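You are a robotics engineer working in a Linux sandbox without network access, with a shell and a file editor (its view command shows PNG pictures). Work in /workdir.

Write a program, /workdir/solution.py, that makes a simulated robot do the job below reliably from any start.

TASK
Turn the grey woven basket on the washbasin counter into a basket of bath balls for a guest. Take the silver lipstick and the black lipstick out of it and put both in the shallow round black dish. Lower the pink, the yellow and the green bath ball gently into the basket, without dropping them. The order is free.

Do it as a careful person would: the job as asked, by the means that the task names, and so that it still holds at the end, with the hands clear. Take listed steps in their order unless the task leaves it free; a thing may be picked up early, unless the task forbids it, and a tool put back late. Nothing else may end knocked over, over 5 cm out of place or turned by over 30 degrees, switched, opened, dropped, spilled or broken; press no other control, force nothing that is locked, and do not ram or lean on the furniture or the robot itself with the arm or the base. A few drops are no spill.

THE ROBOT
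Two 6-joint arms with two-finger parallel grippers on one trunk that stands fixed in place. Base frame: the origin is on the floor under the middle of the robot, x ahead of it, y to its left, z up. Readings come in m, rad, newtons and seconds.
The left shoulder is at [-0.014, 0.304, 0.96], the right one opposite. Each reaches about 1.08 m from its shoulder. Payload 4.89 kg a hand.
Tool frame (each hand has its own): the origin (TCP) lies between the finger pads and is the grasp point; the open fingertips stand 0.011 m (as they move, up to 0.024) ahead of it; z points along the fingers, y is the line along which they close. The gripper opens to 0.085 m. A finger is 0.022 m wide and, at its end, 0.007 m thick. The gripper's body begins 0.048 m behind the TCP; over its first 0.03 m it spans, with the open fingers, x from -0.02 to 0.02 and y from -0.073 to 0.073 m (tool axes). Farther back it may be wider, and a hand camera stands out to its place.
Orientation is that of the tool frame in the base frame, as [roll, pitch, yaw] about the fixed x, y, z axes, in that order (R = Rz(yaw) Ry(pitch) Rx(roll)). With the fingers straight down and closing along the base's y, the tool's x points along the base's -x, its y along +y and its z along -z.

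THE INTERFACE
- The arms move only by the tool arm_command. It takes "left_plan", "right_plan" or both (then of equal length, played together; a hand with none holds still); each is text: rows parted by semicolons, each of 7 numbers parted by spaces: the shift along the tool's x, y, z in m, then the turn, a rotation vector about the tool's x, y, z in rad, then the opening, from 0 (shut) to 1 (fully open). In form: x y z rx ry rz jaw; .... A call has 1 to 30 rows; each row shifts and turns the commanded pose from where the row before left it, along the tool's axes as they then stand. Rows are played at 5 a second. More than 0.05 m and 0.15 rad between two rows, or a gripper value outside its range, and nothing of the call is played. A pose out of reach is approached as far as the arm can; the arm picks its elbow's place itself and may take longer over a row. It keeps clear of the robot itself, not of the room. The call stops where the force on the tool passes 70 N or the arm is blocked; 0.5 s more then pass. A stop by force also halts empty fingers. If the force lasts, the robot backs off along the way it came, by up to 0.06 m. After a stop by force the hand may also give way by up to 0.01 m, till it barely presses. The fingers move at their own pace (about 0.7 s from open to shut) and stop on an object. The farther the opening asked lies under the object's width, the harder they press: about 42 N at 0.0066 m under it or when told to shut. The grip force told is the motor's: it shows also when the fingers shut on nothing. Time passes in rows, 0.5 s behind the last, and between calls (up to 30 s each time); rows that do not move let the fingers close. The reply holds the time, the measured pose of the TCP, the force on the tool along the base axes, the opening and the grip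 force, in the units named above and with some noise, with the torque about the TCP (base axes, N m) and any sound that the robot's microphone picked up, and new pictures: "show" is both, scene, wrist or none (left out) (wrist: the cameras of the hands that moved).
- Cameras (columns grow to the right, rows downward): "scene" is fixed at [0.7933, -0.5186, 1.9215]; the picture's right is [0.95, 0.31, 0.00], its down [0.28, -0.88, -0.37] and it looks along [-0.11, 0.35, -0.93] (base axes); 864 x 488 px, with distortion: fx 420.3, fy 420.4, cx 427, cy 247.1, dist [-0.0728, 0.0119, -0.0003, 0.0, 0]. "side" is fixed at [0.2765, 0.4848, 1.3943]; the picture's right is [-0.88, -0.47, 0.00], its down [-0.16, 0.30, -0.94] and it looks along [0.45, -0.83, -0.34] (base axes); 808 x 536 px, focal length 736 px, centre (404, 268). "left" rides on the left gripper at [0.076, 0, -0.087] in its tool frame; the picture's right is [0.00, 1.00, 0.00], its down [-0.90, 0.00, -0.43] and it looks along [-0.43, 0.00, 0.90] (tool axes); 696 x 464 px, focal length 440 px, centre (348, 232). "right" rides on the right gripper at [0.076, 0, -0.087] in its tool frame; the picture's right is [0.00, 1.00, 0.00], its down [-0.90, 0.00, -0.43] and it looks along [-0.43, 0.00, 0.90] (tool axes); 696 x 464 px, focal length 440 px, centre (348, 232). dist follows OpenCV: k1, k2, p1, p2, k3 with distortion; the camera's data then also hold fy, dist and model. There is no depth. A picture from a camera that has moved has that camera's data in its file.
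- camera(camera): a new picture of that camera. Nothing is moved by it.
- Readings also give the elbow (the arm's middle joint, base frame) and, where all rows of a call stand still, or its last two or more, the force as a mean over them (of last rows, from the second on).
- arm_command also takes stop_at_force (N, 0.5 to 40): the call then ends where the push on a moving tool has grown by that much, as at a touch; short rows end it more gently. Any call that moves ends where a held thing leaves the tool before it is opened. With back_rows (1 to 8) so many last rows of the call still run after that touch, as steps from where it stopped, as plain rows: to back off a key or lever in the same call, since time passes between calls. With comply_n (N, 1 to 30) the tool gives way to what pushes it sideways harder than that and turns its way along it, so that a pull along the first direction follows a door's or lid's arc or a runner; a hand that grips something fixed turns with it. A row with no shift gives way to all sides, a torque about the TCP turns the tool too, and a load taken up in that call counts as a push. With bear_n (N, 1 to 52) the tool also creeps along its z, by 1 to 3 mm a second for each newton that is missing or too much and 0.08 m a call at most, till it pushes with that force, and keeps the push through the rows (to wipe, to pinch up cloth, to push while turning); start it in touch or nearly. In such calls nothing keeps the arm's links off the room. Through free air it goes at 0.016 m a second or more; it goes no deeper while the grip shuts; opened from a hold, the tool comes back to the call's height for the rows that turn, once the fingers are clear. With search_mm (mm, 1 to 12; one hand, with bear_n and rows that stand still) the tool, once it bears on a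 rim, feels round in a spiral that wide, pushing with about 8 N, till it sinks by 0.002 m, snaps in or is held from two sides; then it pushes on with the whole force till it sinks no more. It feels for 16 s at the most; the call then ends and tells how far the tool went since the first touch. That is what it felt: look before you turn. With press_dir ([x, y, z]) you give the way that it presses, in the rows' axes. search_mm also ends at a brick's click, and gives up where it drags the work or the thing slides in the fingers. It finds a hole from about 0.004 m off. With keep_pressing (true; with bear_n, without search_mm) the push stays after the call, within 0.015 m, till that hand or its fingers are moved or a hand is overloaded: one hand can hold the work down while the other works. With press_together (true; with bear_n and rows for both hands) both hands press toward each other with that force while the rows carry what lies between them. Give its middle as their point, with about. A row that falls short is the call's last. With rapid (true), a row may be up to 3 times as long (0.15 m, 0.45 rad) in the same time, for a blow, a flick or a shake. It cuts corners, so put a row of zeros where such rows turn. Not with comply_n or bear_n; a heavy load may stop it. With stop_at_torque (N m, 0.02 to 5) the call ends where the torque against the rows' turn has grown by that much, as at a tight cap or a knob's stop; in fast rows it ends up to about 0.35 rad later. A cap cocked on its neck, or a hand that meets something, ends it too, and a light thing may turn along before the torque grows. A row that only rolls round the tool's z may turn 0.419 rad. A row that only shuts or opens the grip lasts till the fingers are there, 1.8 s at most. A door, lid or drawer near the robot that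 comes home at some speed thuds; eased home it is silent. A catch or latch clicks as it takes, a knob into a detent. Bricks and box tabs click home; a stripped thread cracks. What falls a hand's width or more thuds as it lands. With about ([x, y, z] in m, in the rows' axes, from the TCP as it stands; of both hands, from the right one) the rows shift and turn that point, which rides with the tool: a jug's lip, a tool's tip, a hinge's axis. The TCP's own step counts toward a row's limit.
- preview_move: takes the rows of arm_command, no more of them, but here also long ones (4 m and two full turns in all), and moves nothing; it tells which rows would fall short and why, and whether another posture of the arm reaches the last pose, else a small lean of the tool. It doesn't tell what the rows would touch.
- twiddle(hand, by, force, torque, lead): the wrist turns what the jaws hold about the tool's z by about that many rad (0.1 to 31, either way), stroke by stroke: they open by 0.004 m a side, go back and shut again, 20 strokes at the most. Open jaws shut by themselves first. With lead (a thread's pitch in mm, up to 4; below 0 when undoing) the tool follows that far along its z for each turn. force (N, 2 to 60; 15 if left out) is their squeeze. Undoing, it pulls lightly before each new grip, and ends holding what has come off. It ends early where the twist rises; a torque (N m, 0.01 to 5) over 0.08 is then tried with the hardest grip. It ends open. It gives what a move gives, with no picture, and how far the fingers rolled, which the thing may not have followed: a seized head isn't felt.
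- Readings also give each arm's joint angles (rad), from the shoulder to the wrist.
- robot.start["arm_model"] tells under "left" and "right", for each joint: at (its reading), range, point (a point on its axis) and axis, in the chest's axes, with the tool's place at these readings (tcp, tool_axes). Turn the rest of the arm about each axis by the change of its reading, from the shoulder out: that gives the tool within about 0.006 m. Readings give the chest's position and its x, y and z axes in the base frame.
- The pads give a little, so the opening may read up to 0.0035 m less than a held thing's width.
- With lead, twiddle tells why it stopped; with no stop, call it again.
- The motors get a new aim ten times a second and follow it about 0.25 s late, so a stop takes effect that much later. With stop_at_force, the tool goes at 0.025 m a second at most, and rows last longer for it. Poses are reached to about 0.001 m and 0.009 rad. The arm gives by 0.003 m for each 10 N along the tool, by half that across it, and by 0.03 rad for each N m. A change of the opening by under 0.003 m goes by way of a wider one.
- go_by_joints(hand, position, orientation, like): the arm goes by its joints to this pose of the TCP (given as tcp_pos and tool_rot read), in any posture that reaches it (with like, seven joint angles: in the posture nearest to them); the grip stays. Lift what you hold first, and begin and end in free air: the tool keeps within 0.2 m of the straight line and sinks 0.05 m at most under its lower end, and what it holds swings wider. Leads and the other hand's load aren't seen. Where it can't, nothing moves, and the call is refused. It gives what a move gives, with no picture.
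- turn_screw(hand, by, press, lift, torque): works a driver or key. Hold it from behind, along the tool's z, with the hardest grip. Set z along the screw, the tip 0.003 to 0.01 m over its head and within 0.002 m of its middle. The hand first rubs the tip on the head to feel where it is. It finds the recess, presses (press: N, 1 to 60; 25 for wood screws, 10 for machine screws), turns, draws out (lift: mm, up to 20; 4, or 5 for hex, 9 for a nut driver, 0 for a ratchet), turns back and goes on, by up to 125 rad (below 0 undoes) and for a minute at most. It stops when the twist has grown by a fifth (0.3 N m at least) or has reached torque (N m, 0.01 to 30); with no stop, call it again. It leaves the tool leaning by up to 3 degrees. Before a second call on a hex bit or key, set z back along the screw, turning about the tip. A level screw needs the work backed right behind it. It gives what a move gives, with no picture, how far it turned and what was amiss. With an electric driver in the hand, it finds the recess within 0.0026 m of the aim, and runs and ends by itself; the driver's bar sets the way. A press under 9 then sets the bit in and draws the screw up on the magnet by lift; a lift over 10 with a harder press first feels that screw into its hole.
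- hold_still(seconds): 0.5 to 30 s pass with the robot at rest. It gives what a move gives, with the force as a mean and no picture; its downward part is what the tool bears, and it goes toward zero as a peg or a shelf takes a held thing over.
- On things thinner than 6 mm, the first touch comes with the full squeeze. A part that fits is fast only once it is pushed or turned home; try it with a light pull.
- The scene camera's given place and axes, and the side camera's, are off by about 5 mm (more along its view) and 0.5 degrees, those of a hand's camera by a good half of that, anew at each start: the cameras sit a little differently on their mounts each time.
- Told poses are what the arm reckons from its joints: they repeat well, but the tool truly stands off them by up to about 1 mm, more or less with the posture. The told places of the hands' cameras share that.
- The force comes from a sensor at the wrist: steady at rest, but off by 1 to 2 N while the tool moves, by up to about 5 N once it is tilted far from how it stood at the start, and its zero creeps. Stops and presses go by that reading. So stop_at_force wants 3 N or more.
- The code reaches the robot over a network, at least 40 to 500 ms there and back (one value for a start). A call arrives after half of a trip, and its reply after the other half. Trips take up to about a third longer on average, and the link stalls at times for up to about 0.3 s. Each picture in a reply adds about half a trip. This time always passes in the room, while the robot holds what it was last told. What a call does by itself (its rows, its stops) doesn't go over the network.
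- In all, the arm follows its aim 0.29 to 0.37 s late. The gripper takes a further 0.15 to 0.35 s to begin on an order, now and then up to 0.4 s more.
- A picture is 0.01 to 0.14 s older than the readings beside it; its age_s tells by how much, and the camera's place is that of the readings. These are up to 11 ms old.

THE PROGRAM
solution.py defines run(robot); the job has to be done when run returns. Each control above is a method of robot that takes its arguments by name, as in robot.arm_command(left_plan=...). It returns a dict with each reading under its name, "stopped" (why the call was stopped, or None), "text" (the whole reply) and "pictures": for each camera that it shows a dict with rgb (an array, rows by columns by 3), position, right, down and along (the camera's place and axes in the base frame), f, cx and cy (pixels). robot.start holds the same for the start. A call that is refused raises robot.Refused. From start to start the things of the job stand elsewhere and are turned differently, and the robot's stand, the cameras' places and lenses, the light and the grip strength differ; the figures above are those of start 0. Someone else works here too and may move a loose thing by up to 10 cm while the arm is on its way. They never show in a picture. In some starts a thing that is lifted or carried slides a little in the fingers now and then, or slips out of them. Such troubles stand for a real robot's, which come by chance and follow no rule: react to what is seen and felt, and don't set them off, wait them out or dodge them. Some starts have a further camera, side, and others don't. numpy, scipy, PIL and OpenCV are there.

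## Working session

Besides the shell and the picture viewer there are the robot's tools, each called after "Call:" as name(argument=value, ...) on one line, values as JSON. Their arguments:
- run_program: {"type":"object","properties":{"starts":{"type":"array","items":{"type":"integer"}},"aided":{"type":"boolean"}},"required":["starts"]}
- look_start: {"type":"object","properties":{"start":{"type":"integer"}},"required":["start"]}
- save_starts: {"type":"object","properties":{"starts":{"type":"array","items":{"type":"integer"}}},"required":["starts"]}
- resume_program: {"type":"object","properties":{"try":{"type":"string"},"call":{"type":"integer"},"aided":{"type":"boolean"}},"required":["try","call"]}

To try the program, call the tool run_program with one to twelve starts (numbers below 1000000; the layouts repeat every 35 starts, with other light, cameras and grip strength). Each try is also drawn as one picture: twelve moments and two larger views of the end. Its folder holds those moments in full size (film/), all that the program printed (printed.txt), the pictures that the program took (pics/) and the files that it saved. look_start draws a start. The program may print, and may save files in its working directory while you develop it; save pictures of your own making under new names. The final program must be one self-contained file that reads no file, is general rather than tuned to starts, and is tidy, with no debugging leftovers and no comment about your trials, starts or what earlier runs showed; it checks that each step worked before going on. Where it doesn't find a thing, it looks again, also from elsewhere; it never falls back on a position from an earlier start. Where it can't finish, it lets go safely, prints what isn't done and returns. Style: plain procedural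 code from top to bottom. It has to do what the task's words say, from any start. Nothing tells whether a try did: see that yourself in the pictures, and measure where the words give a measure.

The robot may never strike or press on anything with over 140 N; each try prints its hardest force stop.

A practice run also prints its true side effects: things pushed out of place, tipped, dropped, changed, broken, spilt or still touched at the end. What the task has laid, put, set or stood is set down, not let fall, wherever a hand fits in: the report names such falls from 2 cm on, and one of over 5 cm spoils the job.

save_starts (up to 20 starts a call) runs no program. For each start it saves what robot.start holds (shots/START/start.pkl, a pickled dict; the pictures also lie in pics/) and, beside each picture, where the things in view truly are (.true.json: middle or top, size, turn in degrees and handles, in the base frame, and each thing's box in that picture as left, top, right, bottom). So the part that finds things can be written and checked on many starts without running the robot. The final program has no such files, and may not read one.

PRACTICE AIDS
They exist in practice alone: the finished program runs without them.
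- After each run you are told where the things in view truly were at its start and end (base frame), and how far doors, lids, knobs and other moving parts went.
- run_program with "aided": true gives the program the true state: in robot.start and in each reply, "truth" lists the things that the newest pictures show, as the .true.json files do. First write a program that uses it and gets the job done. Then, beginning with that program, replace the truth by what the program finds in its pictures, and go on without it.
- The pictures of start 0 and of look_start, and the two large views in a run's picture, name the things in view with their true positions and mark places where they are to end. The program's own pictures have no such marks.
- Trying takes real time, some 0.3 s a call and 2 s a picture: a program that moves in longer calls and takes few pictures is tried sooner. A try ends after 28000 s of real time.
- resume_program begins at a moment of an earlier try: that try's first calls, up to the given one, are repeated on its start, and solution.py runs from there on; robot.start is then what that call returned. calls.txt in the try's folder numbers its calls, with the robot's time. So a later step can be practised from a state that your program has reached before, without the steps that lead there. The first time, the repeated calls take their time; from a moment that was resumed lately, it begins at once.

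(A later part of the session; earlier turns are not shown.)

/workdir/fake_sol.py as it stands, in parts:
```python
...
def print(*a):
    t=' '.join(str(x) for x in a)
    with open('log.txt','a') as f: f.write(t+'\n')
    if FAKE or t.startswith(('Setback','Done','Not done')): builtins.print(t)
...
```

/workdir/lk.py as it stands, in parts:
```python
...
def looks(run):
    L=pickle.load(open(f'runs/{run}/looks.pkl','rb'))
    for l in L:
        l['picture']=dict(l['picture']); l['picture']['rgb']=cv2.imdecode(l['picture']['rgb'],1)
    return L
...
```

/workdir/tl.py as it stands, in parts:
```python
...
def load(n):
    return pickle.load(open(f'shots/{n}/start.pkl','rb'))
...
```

Call:
resume_program(try="038_start10501", call=125, aided=true)

```text
start 10501: the program ran to its end; ended at 302 s after 14 calls; force stops 0; side effects: fizzer is still touched; picture: runs/040_start10501/film.png
truly, at the start (base frame, m): lipstick middle [0.808, -0.322, 0.887], turned -112.0 degrees; ring dish middle [0.92, -0.437, 0.912], turned -135.0 degrees; lipstick middle [0.755, -0.324, 0.887], turned -112.0 degrees; bath fizzer middle [0.745, -0.102, 0.874], turned -93.0 degrees; woven basket middle [0.794, -0.299, 0.894], turned -122.0 degrees; bath fizzer middle [0.694, -0.165, 0.874], turned -135.0 degrees; bath fizzer middle [0.686, -0.247, 0.874], turned -135.0 degrees
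truly, at the end (base frame, m): lipstick middle [0.932, -0.42, 0.888], turned -114.0 degrees; ring dish middle [0.92, -0.437, 0.912], turned -135.0 degrees; lipstick middle [0.895, -0.428, 0.888], turned -14.0 degrees; bath fizzer middle [0.79, -0.273, 0.915], turned -155.0 degrees; woven basket middle [0.793, -0.297, 0.894], turned -121.0 degrees; bath fizzer middle [0.797, -0.322, 0.878], turned 94.0 degrees; bath fizzer middle [0.832, -0.281, 0.878], turned -112.0 degrees; lipstick cap middle [0.895, -0.428, 0.905], turned -14.0 degrees; squeezed toothpaste tube middle [0.972, -0.319, 0.86], turned -135.0 degrees; lipstick cap middle [0.932, -0.42, 0.905], turned -114.0 degrees; squeezed toothpaste tube cap middle [1.021, -0.367, 0.867], turned -135.0 degrees; toothbrush middle [0.999, -0.451, 0.946], turned -174.0 degrees; toothbrush cup middle [1.017, -0.451, 0.908], turned -135.0 degrees; toothbrush middle [1.033, -0.429, 0.944], turned 43.0 degrees; scent refill box middle [0.879, -0.132, 1.169], turned -129.0 degrees; toothbrush middle [1.013, -0.469, 0.946], turned -104.0 degrees
-0.003 [0.7859, -0.2765, 0.9553] [0.7, -0.1, 2.9] [-0.03, 0.08, -0.02] 0.0493 28.7 
-0.003 [0.7851, -0.2759, 0.9509] [0.6, 0.2, -0.1] [-0.03, 0.11, 0.0] 0.0493 28.0 
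-0.003 [0.7857, -0.2761, 0.9487] [0.2, 0.4, 0.1] [-0.08, 0.06, -0.01] 0.0493 28.4 
-0.003 [0.7859, -0.2763, 0.9449] [0.3, 0.7, 0.0] [-0.12, 0.06, -0.01] 0.0493 27.9 
-0.003 [0.7858, -0.2762, 0.943] [0.2, 0.0, -0.1] [-0.01, 0.05, -0.01] 0.0493 27.9 
-0.003 [0.7858, -0.2762, 0.9394] [0.0, 0.4, 0.1] [-0.09, 0.03, -0.01] 0.0493 28.1 
-0.003 [0.7859, -0.2762, 0.9358] [0.3, 0.2, 0.0] [-0.05, 0.07, -0.01] 0.0493 28.2 
-0.003 [0.7861, -0.2761, 0.9338] [0.2, 0.2, -0.4] [-0.02, 0.05, -0.01] 0.0493 28.1 
+0.069 [0.7857, -0.2762, 1.0025] [0.1, 0.5, -1.0] [-0.05, 0.02, -0.03] 0.0493 28.4 
-0.075 [0.7866, -0.2752, 0.9274] [0.0, 0.5, 0.1] [-0.09, 0.05, -0.02] 0.0493 28.1 
+0.076 [0.7861, -0.2755, 1.0029] [0.4, 0.4, -0.7] [-0.04, 0.07, -0.01] 0.0493 28.3 
-0.075 [0.7868, -0.2745, 0.9274] [0.4, 0.3, 0.0] [-0.05, 0.08, -0.01] 0.0493 28.2 
+0.076 [0.7868, -0.2741, 1.0034] [0.1, 0.3, -0.7] [-0.06, 0.02, -0.04] 0.0493 28.2 
-0.075 [0.7872, -0.274, 0.928] [-0.1, 0.3, -0.3] [-0.06, 0.01, -0.03] 0.0493 28.0
```

```bash
cd /workdir && cp final_v4.py solution.py && cat runs/040_start10501/printed.txt; cat src/c_robot.py | sed -n '/^def move/,/^def travel/p'
```

```text
-0.003 [0.7859, -0.2765, 0.9553] [0.7, -0.1, 2.9] [-0.03, 0.08, -0.02] 0.0493 28.7 
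-0.003 [0.7851, -0.2759, 0.9509] [0.6, 0.2, -0.1] [-0.03, 0.11, 0.0] 0.0493 28.0 
-0.003 [0.7857, -0.2761, 0.9487] [0.2, 0.4, 0.1] [-0.08, 0.06, -0.01] 0.0493 28.4 
-0.003 [0.7859, -0.2763, 0.9449] [0.3, 0.7, 0.0] [-0.12, 0.06, -0.01] 0.0493 27.9 
-0.003 [0.7858, -0.2762, 0.943] [0.2, 0.0, -0.1] [-0.01, 0.05, -0.01] 0.0493 27.9 
-0.003 [0.7858, -0.2762, 0.9394] [0.0, 0.4, 0.1] [-0.09, 0.03, -0.01] 0.0493 28.1 
-0.003 [0.7859, -0.2762, 0.9358] [0.3, 0.2, 0.0] [-0.05, 0.07, -0.01] 0.0493 28.2 
-0.003 [0.7861, -0.2761, 0.9338] [0.2, 0.2, -0.4] [-0.02, 0.05, -0.01] 0.0493 28.1 
+0.069 [0.7857, -0.2762, 1.0025] [0.1, 0.5, -1.0] [-0.05, 0.02, -0.03] 0.0493 28.4 
-0.075 [0.7866, -0.2752, 0.9274] [0.0, 0.5, 0.1] [-0.09, 0.05, -0.02] 0.0493 28.1 
+0.076 [0.7861, -0.2755, 1.0029] [0.4, 0.4, -0.7] [-0.04, 0.07, -0.01] 0.0493 28.3 
-0.075 [0.7868, -0.2745, 0.9274] [0.4, 0.3, 0.0] [-0.05, 0.08, -0.01] 0.0493 28.2 
+0.076 [0.7868, -0.2741, 1.0034] [0.1, 0.3, -0.7] [-0.06, 0.02, -0.04] 0.0493 28.2 
-0.075 [0.7872, -0.274, 0.928] [-0.1, 0.3, -0.3] [-0.06, 0.01, -0.03] 0.0493 28.0 
def move(job, place, turn=None, step=0.04, touch=None):
    """Move the working hand straight to a pose. With touch (N), stop at contact; tells if it stopped.

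    Rows count from the commanded pose, which is not told: it is tracked, and drawn toward the readings.
    """
    hand = job.hand
    start = job.aim[hand]
    goal = job.goal = (place, start[1] if turn is None else turn)
    places, turns = straight(job.arms[hand], start, goal, step, 0.12)
    back = turns[:-1].transpose(0, 2, 1)
    shifts = np.einsum("nij,nj->ni", back, np.diff(places, axis=0))
    rows = np.c_[shifts, Rotation.from_matrix(back @ turns[1:]).as_rotvec()]
    options = {"stop_at_force": touch} if touch else {}
    for first in range(0, len(rows), 30):
        stopped = command(job, hand, rows[first:first + 30], **options)
        reached = measured_pose(job.reading, hand)
        if stopped or np.linalg.norm(reached[0] - places[min(first + 30, len(rows))]) > 0.006:
            job.aim[hand] = reached
            if not touch:
                raise Setback("a move ended early: %s" % (stopped or "the hand fell short"))
            return True
    job.aim[hand] = ((goal[0] + reached[0]) / 2, Rotation.from_matrix([goal[1], reached[1]]).mean().as_matrix())
    return False


def opening_read(job):
    return job.reading[job.hand + "_opening"]


def set_opening(job, width):
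    """Open or shut the working hand and return the width that it then reads."""
    job.width[job.hand] = width
    command(job, job.hand, [[0] * 6] * 2)
    return opening_read(job)


def travel(job, place, turn):
```

```bash
cd /workdir && cat lk.py | head -30; cat > t_tilt.py <<'EOF'
import glob, pickle, numpy as np
rows=set()
for f in sorted(glob.glob('runs/*/looks.pkl')):
    try: L=pickle.load(open(f,'rb'))
    except Exception: continue
    for l in L:
        T=l.get('truth') or []
        bk=[t for t in T if 'woven' in t['name']]
        for t in T:
            if 'fizzer' in t['name'] and t['centre'][2]<.93 and t.get('tilt',0)>0 and bk:
                c=np.array(t['centre'][:2])-bk[0]['centre'][:2]; y=np.radians(bk[0]['yaw'])
                loc=np.array([np.cos(y)*c[0]+np.sin(y)*c[1],-np.sin(y)*c[0]+np.cos(y)*c[1]])
                rows.add((t['tilt'],round(t['centre'][2]*1e3-854),f[5:-10],tuple(np.round(loc*1e3).astype(int).tolist())))
seen=set()
for r in sorted(rows):
    if r[:3] in seen: continue
    seen.add(r[:3]); t=np.radians(r[0]); print('tilt',r[0],'centre over floor',r[1],'cylinder would be %.1f'%(23.5*abs(np.cos(t))+25*np.sin(t)),r[2],r[3])
EOF
python t_tilt.py | head -90
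```

```text
import pickle, numpy as np, cv2, sys, glob, tl
def looks(run):
    L=pickle.load(open(f'runs/{run}/looks.pkl','rb'))
    for l in L:
        l['picture']=dict(l['picture']); l['picture']['rgb']=cv2.imdecode(l['picture']['rgb'],1)
    return L
def sheet(ims,out,cols=3):
    ims=list(ims)
    while len(ims)%cols: ims.append(ims[0]*0)
    cv2.imwrite(out,np.vstack([np.hstack(ims[i:i+cols]) for i in range(0,len(ims),cols)])[...,::-1])
if __name__=='__main__':
    L=looks(sys.argv[1]); sel=[int(a) for a in sys.argv[3:]] or range(len(L)); sc=float(sys.argv[2]); ims=[]
    for i in sel:
        im=cv2.resize(tl.gam(L[i]['picture']['rgb'],0.65),None,fx=sc,fy=sc,interpolation=cv2.INTER_AREA); cv2.putText(im,str(i),(4,16),0,0.6,(255,255,0),2); ims.append(im)
    sheet(ims,'v/lk.png',max(1,int(1450/(696*sc))))
    print(len(L))
tilt 24 centre over floor 36 cylinder would be 31.6 011_start0 (-16, -28)
tilt 31 centre over floor 32 cylinder would be 33.0 013_start28 (17, 20)
tilt 31 centre over floor 32 cylinder would be 33.0 018_start67 (12, -28)
tilt 31 centre over floor 32 cylinder would be 33.0 021_start88 (-12, 28)
tilt 32 centre over floor 32 cylinder would be 33.2 014_start42 (11, 23)
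tilt 32 centre over floor 32 cylinder would be 33.2 018_start52 (-11, -26)
tilt 32 centre over floor 33 cylinder would be 33.2 018_start62 (-12, -25)
tilt 33 centre over floor 32 cylinder would be 33.3 010_start7 (-12, -24)
tilt 33 centre over floor 32 cylinder would be 33.3 017_start57 (-13, -25)
tilt 33 centre over floor 33 cylinder would be 33.3 013_start28 (17, 20)
tilt 34 centre over floor 33 cylinder would be 33.5 014_start47 (10, 26)
tilt 34 centre over floor 33 cylinder would be 33.5 021_start93 (10, -27)
tilt 35 centre over floor 33 cylinder would be 33.6 009_start5 (15, 27)
tilt 35 centre over floor 33 cylinder would be 33.6 014_start40 (16, 28)
tilt 35 centre over floor 33 cylinder would be 33.6 026_start2120 (-7, 25)
tilt 36 centre over floor 33 cylinder would be 33.7 014_start43 (12, 26)
tilt 36 centre over floor 33 cylinder would be 33.7 014_start46 (9, 26)
tilt 36 centre over floor 33 cylinder would be 33.7 031_start3633 (-11, 23)
tilt 36 centre over floor 38 cylinder would be 33.7 031_start3531 (19, -17)
tilt 37 centre over floor 33 cylinder would be 33.8 021_start85 (-9, -23)
tilt 37 centre over floor 33 cylinder would be 33.8 021_start94 (8, -24)
tilt 37 centre over floor 33 cylinder would be 33.8 031_start3563 (-12, 25)
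tilt 38 centre over floor 33 cylinder would be 33.9 013_start4 (14, 17)
tilt 38 centre over floor 35 cylinder would be 33.9 013_start4 (16, 17)
tilt 39 centre over floor 33 cylinder would be 34.0 009_start2 (13, -24)
tilt 39 centre over floor 33 cylinder would be 34.0 018_start65 (16, -30)
tilt 39 centre over floor 33 cylinder would be 34.0 031_start3528 (11, 22)
tilt 39 centre over floor 37 cylinder would be 34.0 009_start9 (-14, -17)
tilt 40 centre over floor 33 cylinder would be 34.1 017_start58 (-13, -26)
tilt 40 centre over floor 33 cylinder would be 34.1 018_start61 (17, 26)
tilt 40 centre over floor 33 cylinder would be 34.1 036_start3598 (-17, 28)
tilt 41 centre over floor 33 cylinder would be 34.1 031_start3510 (-18, -29)
tilt 42 centre over floor 33 cylinder would be 34.2 009_start6 (-16, -16)
tilt 42 centre over floor 33 cylinder would be 34.2 026_start1016 (12, -29)
tilt 43 centre over floor 34 cylinder would be 34.2 021_start86 (6, -23)
tilt 44 centre over floor 33 cylinder would be 34.3 010_start23 (10, -17)
tilt 44 centre over floor 33 cylinder would be 34.3 021_start90 (-19, 23)
tilt 45 centre over floor 33 cylinder would be 34.3 010_start31 (6, -16)
tilt 47 centre over floor 34 cylinder would be 34.3 014_start45 (17, -16)
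tilt 51 centre over floor 33 cylinder would be 34.2 010_start10 (13, -17)
tilt 52 centre over floor 33 cylinder would be 34.2 031_start3598 (38, 27)
tilt 54 centre over floor 33 cylinder would be 34.0 031_start3598 (37, 29)
tilt 54 centre over floor 34 cylinder would be 34.0 036_start64 (28, 29)
tilt 68 centre over floor 31 cylinder would be 32.0 032_start3528 (25, -26)
tilt 69 centre over floor 30 cylinder would be 31.8 032_start3528 (24, -25)
tilt 88 centre over floor -829 cylinder would be 25.8 015_start53 (-407, -1292)
tilt 125 centre over floor 16 cylinder would be 34.0 015_start51 (64, -75)
tilt 126 centre over floor -834 cylinder would be 34.0 015_start50 (-474, -1457)
tilt 138 centre over floor 23 cylinder would be 34.2 015_start51 (-12, -29)
```

```bash
cd /workdir && cp -r src src_v4 && md5sum solution.py && sed -n '/^def hand_spheres/,/^def command/p' src/c_robot.py; sed -n '/^def travel/,$p' src/c_robot.py; cat ed.py
```

```text
44a93eb5e2d879d25fc05923b2db2e19  solution.py
def hand_spheres(width):
    """The whole hand as rows of x, y, z and radius in the tool frame."""
    fingers = finger_points(round(width, 4))
    body = [(0, y, -h, r) for y, h, r in ((0, 0.066, 0.02), (0.022, 0.08, 0.023), (-0.022, 0.08, 0.023))]
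    body += [(0, 0, -h, 0.041) for h in (0.115, 0.14, 0.165)]
    body += [(-0.042, y, -h, 0.019) for y in (-0.008, 0.008) for h in (0.092, 0.112)]
    body += [(0.08, 0, -0.1, 0.024), (0.05, 0, -0.115, 0.012)]
    return np.vstack([np.c_[fingers, np.zeros(len(fingers))], body])


def read_arm(start, hand):
    """Link lengths from the arm's model. The left arm is handled as the mirror image of a right one."""
    model = start["arm_model"][hand]
    point, axis = np.array(model["point"]), np.array(model["axis"])
    mirror = np.array([1.0, 1.0 if hand == "right" else -1.0, 1.0])
    offsets = (point - point[0]) @ axis[1] * mirror[1]
    return SimpleNamespace(
        mirror=mirror, base=(point[0] + start["chest position"]) * mirror,
        upper_offset=offsets[1], fore_offset=offsets[3], wrist_offset=offsets[5],
        upper=np.linalg.norm(np.cross(point[3] - point[1], axis[1])), fore=np.linalg.norm(point[4] - point[3]),
        wrist=abs((point[6] - point[5]) @ axis[5]), tool=abs((model["tcp"] - point[5]) @ axis[6]),
        limits=np.array(model["range"])[[0, 1, 3, 4, 5, 6]])


def resting_spheres(start, hand):
    """An arm as it stands at the start, as rows of x, y, z and radius."""
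    model, (place, turn) = start["arm_model"][hand], measured_pose(start, hand)
    point, axis = np.array(model["point"]) + start["chest position"], np.array(model["axis"][1])
    chain = [point[1], point[3] + (point[1] - point[3]) @ axis * axis, *point[3:], place - 0.1 * turn[:, 2]]
    links = [np.c_[np.linspace(a, b, count), np.full(count, radius)] for a, b, (radius, count)
             in zip(chain, chain[1:], [(0.064, 5), (0.064, 2), (0.044, 7), (0.042, 3), (0.042, 3), (0.042, 2)])]
    return np.vstack(links + [np.r_[place - 0.05 * turn[:, 2], 0.11]]).astype(np.float32)


def starts_as_modelled(start, hand, arm):
    """Whether an arm starts with its shoulder and elbow as posture has them; only such an arm is worked with."""
    joints = posture(arm, *(part[None] for part in measured_pose(start, hand)))[0][0]
    return np.allclose(np.abs(joints[:3]), np.abs(start[hand + "_joint angles"])[[0, 1, 3]], atol=0.1)


def wrist_axes(arm, places, pointing):
    """For mirrored tool places and directions: wrist centre, arm heading, arm plane's normal, wrist link."""
    centre = places - arm.tool * pointing
    away = centre - arm.base
    heading = np.arctan2(away[:, 1], away[:, 0]) - np.arcsin(np.minimum(arm.wrist_offset / apart(centre, arm.base), 1))
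    normal = np.stack([-np.sin(heading), np.cos(heading), 0 * heading], -1)
    return centre, heading, normal, unit(np.cross(pointing, normal))


def posture(arm, places, turns):
    """Joint angles, whether they are usable, and the arm as spheres, for many tool poses."""
    pointing, across = turns[:, :, 2] * arm.mirror, turns[:, :, 0] * arm.mirror
    centre, heading, normal, link = wrist_axes(arm, places * arm.mirror, pointing)
    ahead = np.cross(normal, UP)
    wrist = centre - arm.wrist * link
    out, up = np.sum((wrist - arm.base) * ahead, -1), wrist[:, 2] - arm.base[2]
    bend = np.arccos(np.clip((out ** 2 + up ** 2 - arm.upper ** 2 - arm.fore ** 2) / (2 * arm.upper * arm.fore), -1, 1))
    lift = np.arctan2(out, up) - np.arctan2(arm.fore * np.sin(bend), arm.upper + arm.fore * np.cos(bend))
    dip = np.arctan2(-link[:, 2], np.sum(link * ahead, -1))
    swing = np.arccos(np.clip(np.sum(pointing * normal, -1), -1, 1))
    roll = np.arctan2(np.sum(across * np.cross(link, pointing), -1), -np.sum(across * link, -1))
    joints = np.stack([heading, lift, bend, lift + bend - dip, swing, roll], -1)
    usable = np.all((joints > arm.limits[:, 0] + 0.12) & (joints < arm.limits[:, 1] - 0.12), -1)
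    usable &= (bend > 0.25) & (np.sin(swing) > 0.4)
    upper = arm.upper * (np.sin(lift)[:, None] * ahead + np.cos(lift)[:, None] * UP)
    shoulder, elbow = arm.base + arm.upper_offset * normal, arm.base + upper + arm.fore_offset * normal
    fore_end = wrist + (arm.fore_offset - arm.wrist_offset) * normal
    links = [(shoulder, shoulder + upper, 0.064, 6), (shoulder + upper, elbow, 0.064, 3),
             (elbow, fore_end, 0.044, 10), (fore_end - 0.02 * normal, wrist, 0.042, 5),
             (wrist - 0.02 * link, centre, 0.042, 4), (centre - 0.02 * pointing, centre + 0.05 * pointing, 0.042, 3)]
    spheres = np.concatenate([np.linspace(a, b, count, axis=1) for a, b, _, count in links], 1) * arm.mirror
    radii = np.concatenate([[radius] * count for _, _, radius, count in links])
    return joints, usable, spheres, radii


def rolled(arm, places, pointing, roll):
    """Tool orientations from the fingers' direction and the angle of the last joint."""
    mirrored = pointing * arm.mirror
    link = wrist_axes(arm, places * arm.mirror, mirrored)[3]
    across = (np.sin(roll)[:, None] * np.cross(link, mirrored) - np.cos(roll)[:, None] * link) * arm.mirror
    return np.stack([across, np.cross(pointing, across), pointing], -1)


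def hand_turns(angles):
    """Fingers-down orientations for rows of heading of the tool's x, lean about its x and lean about its y."""
    return Rotation.from_euler("ZXY", np.asarray(angles) + (0, np.pi, 0)).as_matrix()


def placed(places, turns, points):
    """Tool frame points in the base frame for many poses."""
    return (places[:, None] + points @ turns.transpose(0, 2, 1)).astype(np.float32)


# ---------------------------------------------------------------- clearances

def box_gap(points, low, high):
    return np.linalg.norm(np.maximum(np.maximum(low - points, points - high), 0), axis=-1)


def upright_gap(sideways, above):
    """Distance to an upright body, from the distances to its outline and over its top."""
    return np.hypot(np.maximum(sideways, 0), np.maximum(above, 0)) + np.minimum(np.maximum(sideways, above), 0)


def rod_gap(points, a, b):
    along = np.clip((points - a) @ (b - a) / np.sum((b - a) ** 2), 0, 1)
    return np.linalg.norm(points - a - along[..., None] * (b - a), axis=-1)


def room_gap(job, points):
    local = np.concatenate([to_local(job.counter, points), points[..., 2:] - COUNTER_Z], -1)
    return np.min([box_gap(local, low, high) for low, high in KEEP_OUT], 0) - job.doubt


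def basin_gap(job, points):
    scaled = (to_local(job.counter, points) - BASIN_MIDDLE) / BASIN_RADII
    return (np.linalg.norm(scaled, axis=-1) - 1) * min(BASIN_RADII)


def thing_gap(job, points, skip):
    """Distance to the counter top and to what stands on it, apart from the thing to skip."""
    height = points[..., 2] - COUNTER_Z
    gaps = [upright_gap(-COUNTER_SIZE[0] - to_local(job.counter, points)[..., 0], height),
            upright_gap(basin_gap(job, points), height - BASIN_RIM)]
    if job.basket is not None and skip is not job.basket:
        beyond = np.max(np.abs(to_local(job.basket, points)) - BASKET_INNER - BASKET_WALL / 2, -1)
        gaps += [upright_gap(np.abs(beyond) - BASKET_WALL / 2, height - BASKET_HEIGHT),
                 upright_gap(beyond, points[..., 2] - FLOOR_Z)]
    if job.dish is not None:
        gaps.append(upright_gap(np.abs(apart(points, job.dish) - DISH_RADIUS) - 0.003, height - DISH_HEIGHT))
        gaps += [upright_gap(apart(points, post) - POST_RADIUS - 0.004, height - POST_HEIGHT - 0.005)
                 for post in job.posts]
    gaps += [np.linalg.norm(points - ball, axis=-1) - BALL_RADIUS for ball in job.balls.values()
             if ball is not skip and not (skip is job.basket and in_basket(job, ball))]
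    for stick in job.sticks:
        if stick is not skip:
            inset = unit(stick[1] - stick[0]) * 0.007
            gaps.append(rod_gap(points, stick[0] + inset, stick[1] - inset) - STICK_RADIUS - 0.001)
    return np.min(gaps, 0)


def clearance(job, hand, places, turns, width, skip=None, load=()):
    """For many poses: slack toward the room and the other arm (below 0 where unusable), and gap to the things."""
    slack, gap = np.full(len(places), -1.0), np.full(len(places), -1.0)
    _, usable, spheres, radii = posture(job.arms[hand], places, turns)
    body = np.vstack([hand_spheres(width), *load])
    own = hand_spheres(width)
    coarse = own[(own[:, 3] > 0) | (np.arange(len(own)) % 3 == 0)]
    other = job.resting[hand]
    for rows in np.array_split(np.flatnonzero(usable), usable.sum() // 500 + 1):
        arm = spheres[rows].astype(np.float32)
        between = cdist(arm.reshape(-1, 3), other[:, :3]) - other[:, 3]
        between = between.min(1, initial=1).reshape(arm.shape[:2]) - radii
        slack[rows] = np.minimum(np.min(room_gap(job, arm) - radii, 1) - ARM_MARGIN, between.min(1) - 0.04)
        rows, arm = rows[slack[rows] > -0.02], arm[slack[rows] > -0.02]
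        room = room_gap(job, placed(places[rows], turns[rows], coarse[:, :3])) - coarse[:, 3]
        slack[rows] = np.minimum(slack[rows], room.min(1) - ROOM_MARGIN)
        slack[rows] = np.minimum(slack[rows], np.min(thing_gap(job, arm[:, 9:], skip) - radii[9:], 1) - ARM_MARGIN)
        rows = rows[slack[rows] > -0.02]
        gap[rows] = np.min(thing_gap(job, placed(places[rows], turns[rows], body[:, :3]), skip) - body[:, 3], 1)
    return slack, gap


def strain(job, hand, places, turns, slack):
    """Cost of poses for being near the room or the end of reach, far from the present pose, or like a failed one."""
    arm = job.arms[hand]
    joints = posture(arm, places, turns)[0]
    now = posture(arm, *(part[None] for part in job.aim[hand]))[0][0]
    cost = 40 * np.maximum(0.02 - slack, 0) + 1.5 * np.maximum(0.6 - joints[:, 2], 0)
    cost += 0.08 * np.abs(joints[:, 5] - now[5]) + 0.5 * (hand != job.hand)
    cost += 0.4 * (np.einsum("nij,ij->n", turns, job.aim[hand][1]) < 2.997)
    for place, turn in job.failed_poses:
        cost += (apart(places, place) < 0.012) & (np.einsum("nij,ij->n", turns, turn) > 2.85)
    return np.where(slack >= 0, cost, np.inf)


def rate(job, hand, places, turns, width, hover, wanted, skip=None, load=()):
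    """Cost of working at poses that are reached straight down from the hover height; wanted is a roomy gap."""
    cost = np.full(len(places), np.inf)
    slack, gap = clearance(job, hand, places, turns, width, skip, load)
    rows = np.flatnonzero((slack >= 0) & (gap > -0.0005))
    above = clearance(job, hand, at_height(places[rows], hover), turns[rows], width, skip, load)[0]
    cost[rows] = strain(job, hand, places[rows], turns[rows], np.minimum(slack[rows], above))
    return cost + 4 * np.maximum(1 - gap / wanted, 0) ** 2


# ---------------------------------------------------------------- moving

def measured_pose(reading, hand):
    turn = Rotation.from_euler("xyz", reading[hand + "_tool_rot"]).as_matrix()
    return np.array(reading[hand + "_tcp_pos"], float), turn


def straight(arm, a, b, step, turn_step):
    """Poses along the straight way from pose a to pose b, with the last joint turning evenly."""
    rolls = posture(arm, np.array([a[0], b[0]]), np.array([a[1], b[1]]))[0][:, 5]
    fine = np.linspace(0, 1, 9)
    for _ in range(2):
        places = a[0] + fine[:, None] * (b[0] - a[0])
        pointing = unit(a[1][:, 2] + fine[:, None] * (b[1][:, 2] - a[1][:, 2]))
        turns = rolled(arm, places, pointing, rolls[0] + fine * (rolls[1] - rolls[0]))
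        sweep = Rotation.from_matrix(turns[:-1].transpose(0, 2, 1) @ turns[1:]).magnitude().max() * (len(fine) - 1)
        fine = np.linspace(0, 1, int(max(np.linalg.norm(b[0] - a[0]) / step, sweep / turn_step)) + 2)
    return places, turns


def command(job, hand, rows, **options):
def travel(job, place, turn):
    """Take the working hand to a pose in free air, by way of other poses where the straight way isn't clear."""
    hand, arm = job.hand, job.arms[job.hand]
    width = opening_read(job) if job.load else job.width[hand]
    load = job.load.spheres if job.load else ()
    ends = np.array([job.aim[hand][0], place]), np.array([job.aim[hand][1], turn])
    rolls = posture(arm, *ends)[0][:, 5]
    random = np.random.default_rng(0)
    share = np.r_[[0, 1] * 3, random.random(150)]
    shift = np.vstack([np.outer([0.02, 0.02, 0.05, 0.05, 0.1, 0.1], UP), random.normal((0, 0, 0.05), 0.08, (150, 3))])
    places = ends[0][0] + share[:, None] * (ends[0][1] - ends[0][0]) + shift
    pointing = ends[1][0, :, 2] + share[:, None] * (ends[1][1, :, 2] - ends[1][0, :, 2])
    pointing[6:] += random.normal(0, 0.15, (150, 3))
    share[6:] = np.clip(share[6:] + random.normal(0, 0.4, 150), 0, 1)
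    turns = rolled(arm, places, unit(pointing), rolls[0] + share * (rolls[1] - rolls[0]))
    places, turns = np.vstack([ends[0], places]), np.vstack([ends[1], turns])
    slack, gap = clearance(job, hand, places, turns, width, load=load)
    keep = np.r_[0, 1, 2 + np.flatnonzero((slack[2:] > 0) & (gap[2:] > PATH_MARGIN))[:50]]
    places, turns, slack, gap = places[keep], turns[keep], slack[keep], gap[keep]
    rolls = posture(arm, places, turns)[0][:, 5]
    length = np.linalg.norm(places[:, None] - places, axis=-1) + 0.03 * np.abs(rolls[:, None] - rolls) + 0.03
    clear = set()
    for _ in range(300):
        total, before = dijkstra(length, indices=0, return_predecessors=True)
        if not np.isfinite(total[1]):
            break
        route = [1]
        while route[0] != 0:
            route.insert(0, before[route[0]])
        for a, b in zip(route, route[1:]):
            if (a, b) not in clear:
                way = straight(arm, (places[a], turns[a]), (places[b], turns[b]), 0.01, 0.1)
                way_slack, way_gap = clearance(job, hand, *way, width, load=load)
                if (way_slack.min() < min(0, slack[a], slack[b]) - 0.002
                        or way_gap.min() < min(PATH_MARGIN, gap[a], gap[b]) - 0.001):
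                    length[a, b] = length[b, a] = 0
                    break
                clear.add((a, b))
        else:
            for node in route[1:]:
                move(job, places[node], turns[node], step=0.03 if job.load else 0.04)
            return
    raise Setback("no clear way for the %s hand" % hand)


def take_over(job, hand):
    """Make this the working hand; the other one first goes back to where it began."""
    if hand != job.hand:
        travel(job, *job.home[job.hand])
        job.hand = hand
def sub(f,a,b):
    f='/workdir/src/'+f; s=open(f).read(); assert s.count(a)==1,(f,a,s.count(a)); open(f,'w').write(s.replace(a,b))
def cut(f,a,b,new):
    f='/workdir/src/'+f; s=open(f).read(); assert s.count(a)==1,(f,a,s.count(a)); i=s.index(a); j=s.index(b,i+1) if b else len(s); open(f,'w').write(s[:i]+new+s[j:])
```

```bash
cd /workdir && cat fake.py; nproc; cat bl.py
```

```text
import sys, time, numpy as np, tl, io, contextlib, traceback
from scipy.spatial.transform import Rotation as Rot
import fake_sol as S
S.FAKE=True
class Fake:
    class Refused(Exception): pass
    def __init__(s,n):
        s.start=tl.load(n); s.T=[dict(t,centre=np.array(t['centre'])) for t in tl.truth(n) if t['name'] in('bath fizzer','lipstick','ring dish','woven basket')]
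        b=[t for t in s.T if t['name']=='woven basket'][0]; s.T=[t for t in s.T if t['name']!='lipstick']
        for q in ((.042,-.02),(.011,.024)): s.T.append(dict(name='lipstick',centre=S.at_height(S.to_base([*b['centre'][:2],np.radians(b['yaw'])],q),.887),size=[.02,.02,.067],tilt=0))
        s.start['truth']=s.truth(); s.pose={h:S.measured_pose(s.start,h) for h in('left','right')}; s.w={h:.085 for h in s.pose}; s.held=None; s.rim=False; s.t=0; s.falls=[]; s.hands=set()
    def truth(s): return [dict(t,centre=list(t['centre'])) for t in s.T]
    def reply(s,stop=None):
        r=dict(stopped=stop,text='',clock=s.t)
        for h,(p,R) in s.pose.items():
            r[h+'_tcp_pos']=p; r[h+'_tool_rot']=Rot.from_matrix(R).as_euler('xyz'); r[h+'_opening']=s.w[h]; r[h+'_contact_force']=0
        return r
    def hold_still(s,seconds): return s.reply()
    def camera(s,camera):
        p,R=s.pose[camera]
        return dict(truth=s.truth(),pictures={camera:dict(rgb=np.zeros((2,2,3),np.uint8),position=p+R@[.076,0,-.087],right=R[:,1],down=R@[-.9,0,-.43],along=R@[-.43,0,.9],f=440,cx=348,cy=232)})
    def arm_command(s,left_plan=None,right_plan=None,stop_at_force=None,show=None):
        h='left' if left_plan else 'right'; rows=[list(map(float,r.split())) for r in (left_plan or right_plan).split(';')]; s.hands.add(h)
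        assert len(rows)<=30
        for r in rows:
            assert np.linalg.norm(r[:3])<=.05 and np.linalg.norm(r[3:6])<=.15,r
            p,R=s.pose[h]; d=R@r[:3]; p=p+d; R=R@Rot.from_rotvec(r[3:6]).as_matrix(); s.pose[h]=(p,R); s.t+=.2; w=r[6]*.085
            b=[t for t in s.T if t['name']=='woven basket'][0]; fr=[*b['centre'][:2],np.radians(b['yaw'])]; tip=p+R[:,2]*.022
            if w==0 and s.held is None and (s.rim or s.w[h]>0 and tip[2]<.935 and abs(np.max(np.abs(S.to_local(fr,tip))-S.BASKET_INNER)-.002)<.004):
                s.rim=True; s.w[h]=.003; Q=R@Rot.from_rotvec(r[3:6]).as_matrix().T; Q=R@Q.T
                for t in s.T:
                    if t is b or np.all(np.abs(S.to_local(fr,t['centre']))<S.BASKET_INNER): z=t['centre'][2]; t['centre']=p+Q@(t['centre']-(p-d)); t['centre'][2]=z
                b['yaw']+=np.degrees(np.arctan2(Q[1,0],Q[0,0])); continue
            s.rim=False
            if s.held is None:
                near=[t for t in s.T if t['name'] in('bath fizzer','lipstick') and np.linalg.norm(t['centre']+[0,0,.028*(t['name']=='lipstick')]-(p+R[:,2]*.015))<.016]
                if w==0 and s.w[h]>0 and near: s.held=(near[0],(near[0]['centre']-p)@R); s.w[h]=near[0]['size'][0]; s.base=near[0]['centre'][2]+(.004 if near[0]['name']!='lipstick' else .001)
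                else: s.w[h]=w
                if w==0 and s.held is None:
                    tip=p+R[:,2]*.022
                    for t in s.T:
                        if t['name']=='bath fizzer' and abs(d[2])<1e-4 and np.linalg.norm(t['centre']-tip)<.036 and d@(t['centre']-tip)>0: t['centre']=t['centre']+d*[1,1,0]
            if s.held is not None:
                t,o=s.held; t['centre']=p+R@o
                if w>0: s.falls.append(round((t['centre'][2]-s.base)*1000)); t['centre'][2]=s.base; s.held=None; s.w[h]=w
                elif stop_at_force and d[2]<0 and t['centre'][2]<s.base: 
                    s.pose[h]=(p+[0,0,s.base-t['centre'][2]],R); return s.reply('touch')
        s.t+=.5
        return s.reply()
if __name__=='__main__':
    S.VERBOSE=False
    for n in map(int,sys.argv[1:]):
        f=Fake(n); t=time.time(); out=io.StringIO()
        with contextlib.redirect_stdout(out):
            try: S.run(f)
            except Exception: traceback.print_exc(file=out)
        open('/tmp/fake_%d.txt'%n,'w').write(out.getvalue()); L=out.getvalue().strip().split('\n')
        print(n,'cpu %.0f sim %.0f'%(time.time()-t,f.t),f.hands,'falls',f.falls,[l[9:] for l in L if l.startswith('Setback')][:3],L[-1][:150],flush=True)
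2
# ball spots in the basket over the looks of a run (truth), with the steps between
import pickle, sys, numpy as np, re
for run in sys.argv[1:]:
    L=pickle.load(open(run+'/looks.pkl','rb')); prev=None; out=[]
    steps={}; cur=''
    for l in open(run+'/log.txt'):
        if l.startswith('=='): cur=l.split()[1]
        m=re.search(r'saw\[(\d+)\]',l)
        if m: steps[int(m[1])]=cur
    for i,l in enumerate(L):
        T=l['truth'] or []; b=[t for t in T if 'woven' in t.get('name','')]
        if not b or i not in steps: continue
        b=b[0]; a=np.radians(b['yaw']); R=np.array([[np.cos(a),np.sin(a)],[-np.sin(a),np.cos(a)]])
        s=[(*(R@(np.array(t['centre'][:2])-b['centre'][:2])*1e3).round().astype(int).tolist(),round((t['centre'][2]-.878)*1e3)) for t in T if 'fizzer' in t.get('name','') and t['centre'][2]<.93]
        s=sorted(x for x in s if abs(x[0])<50 and abs(x[1])<45)
        if s and (prev is None or len(s)!=len(prev) or np.abs(np.subtract(s,prev)).max()>2): out.append('%s:%s'%(steps[i][:5],str(s).replace(' ',''))); prev=s
    print(run[5:],*out)
```

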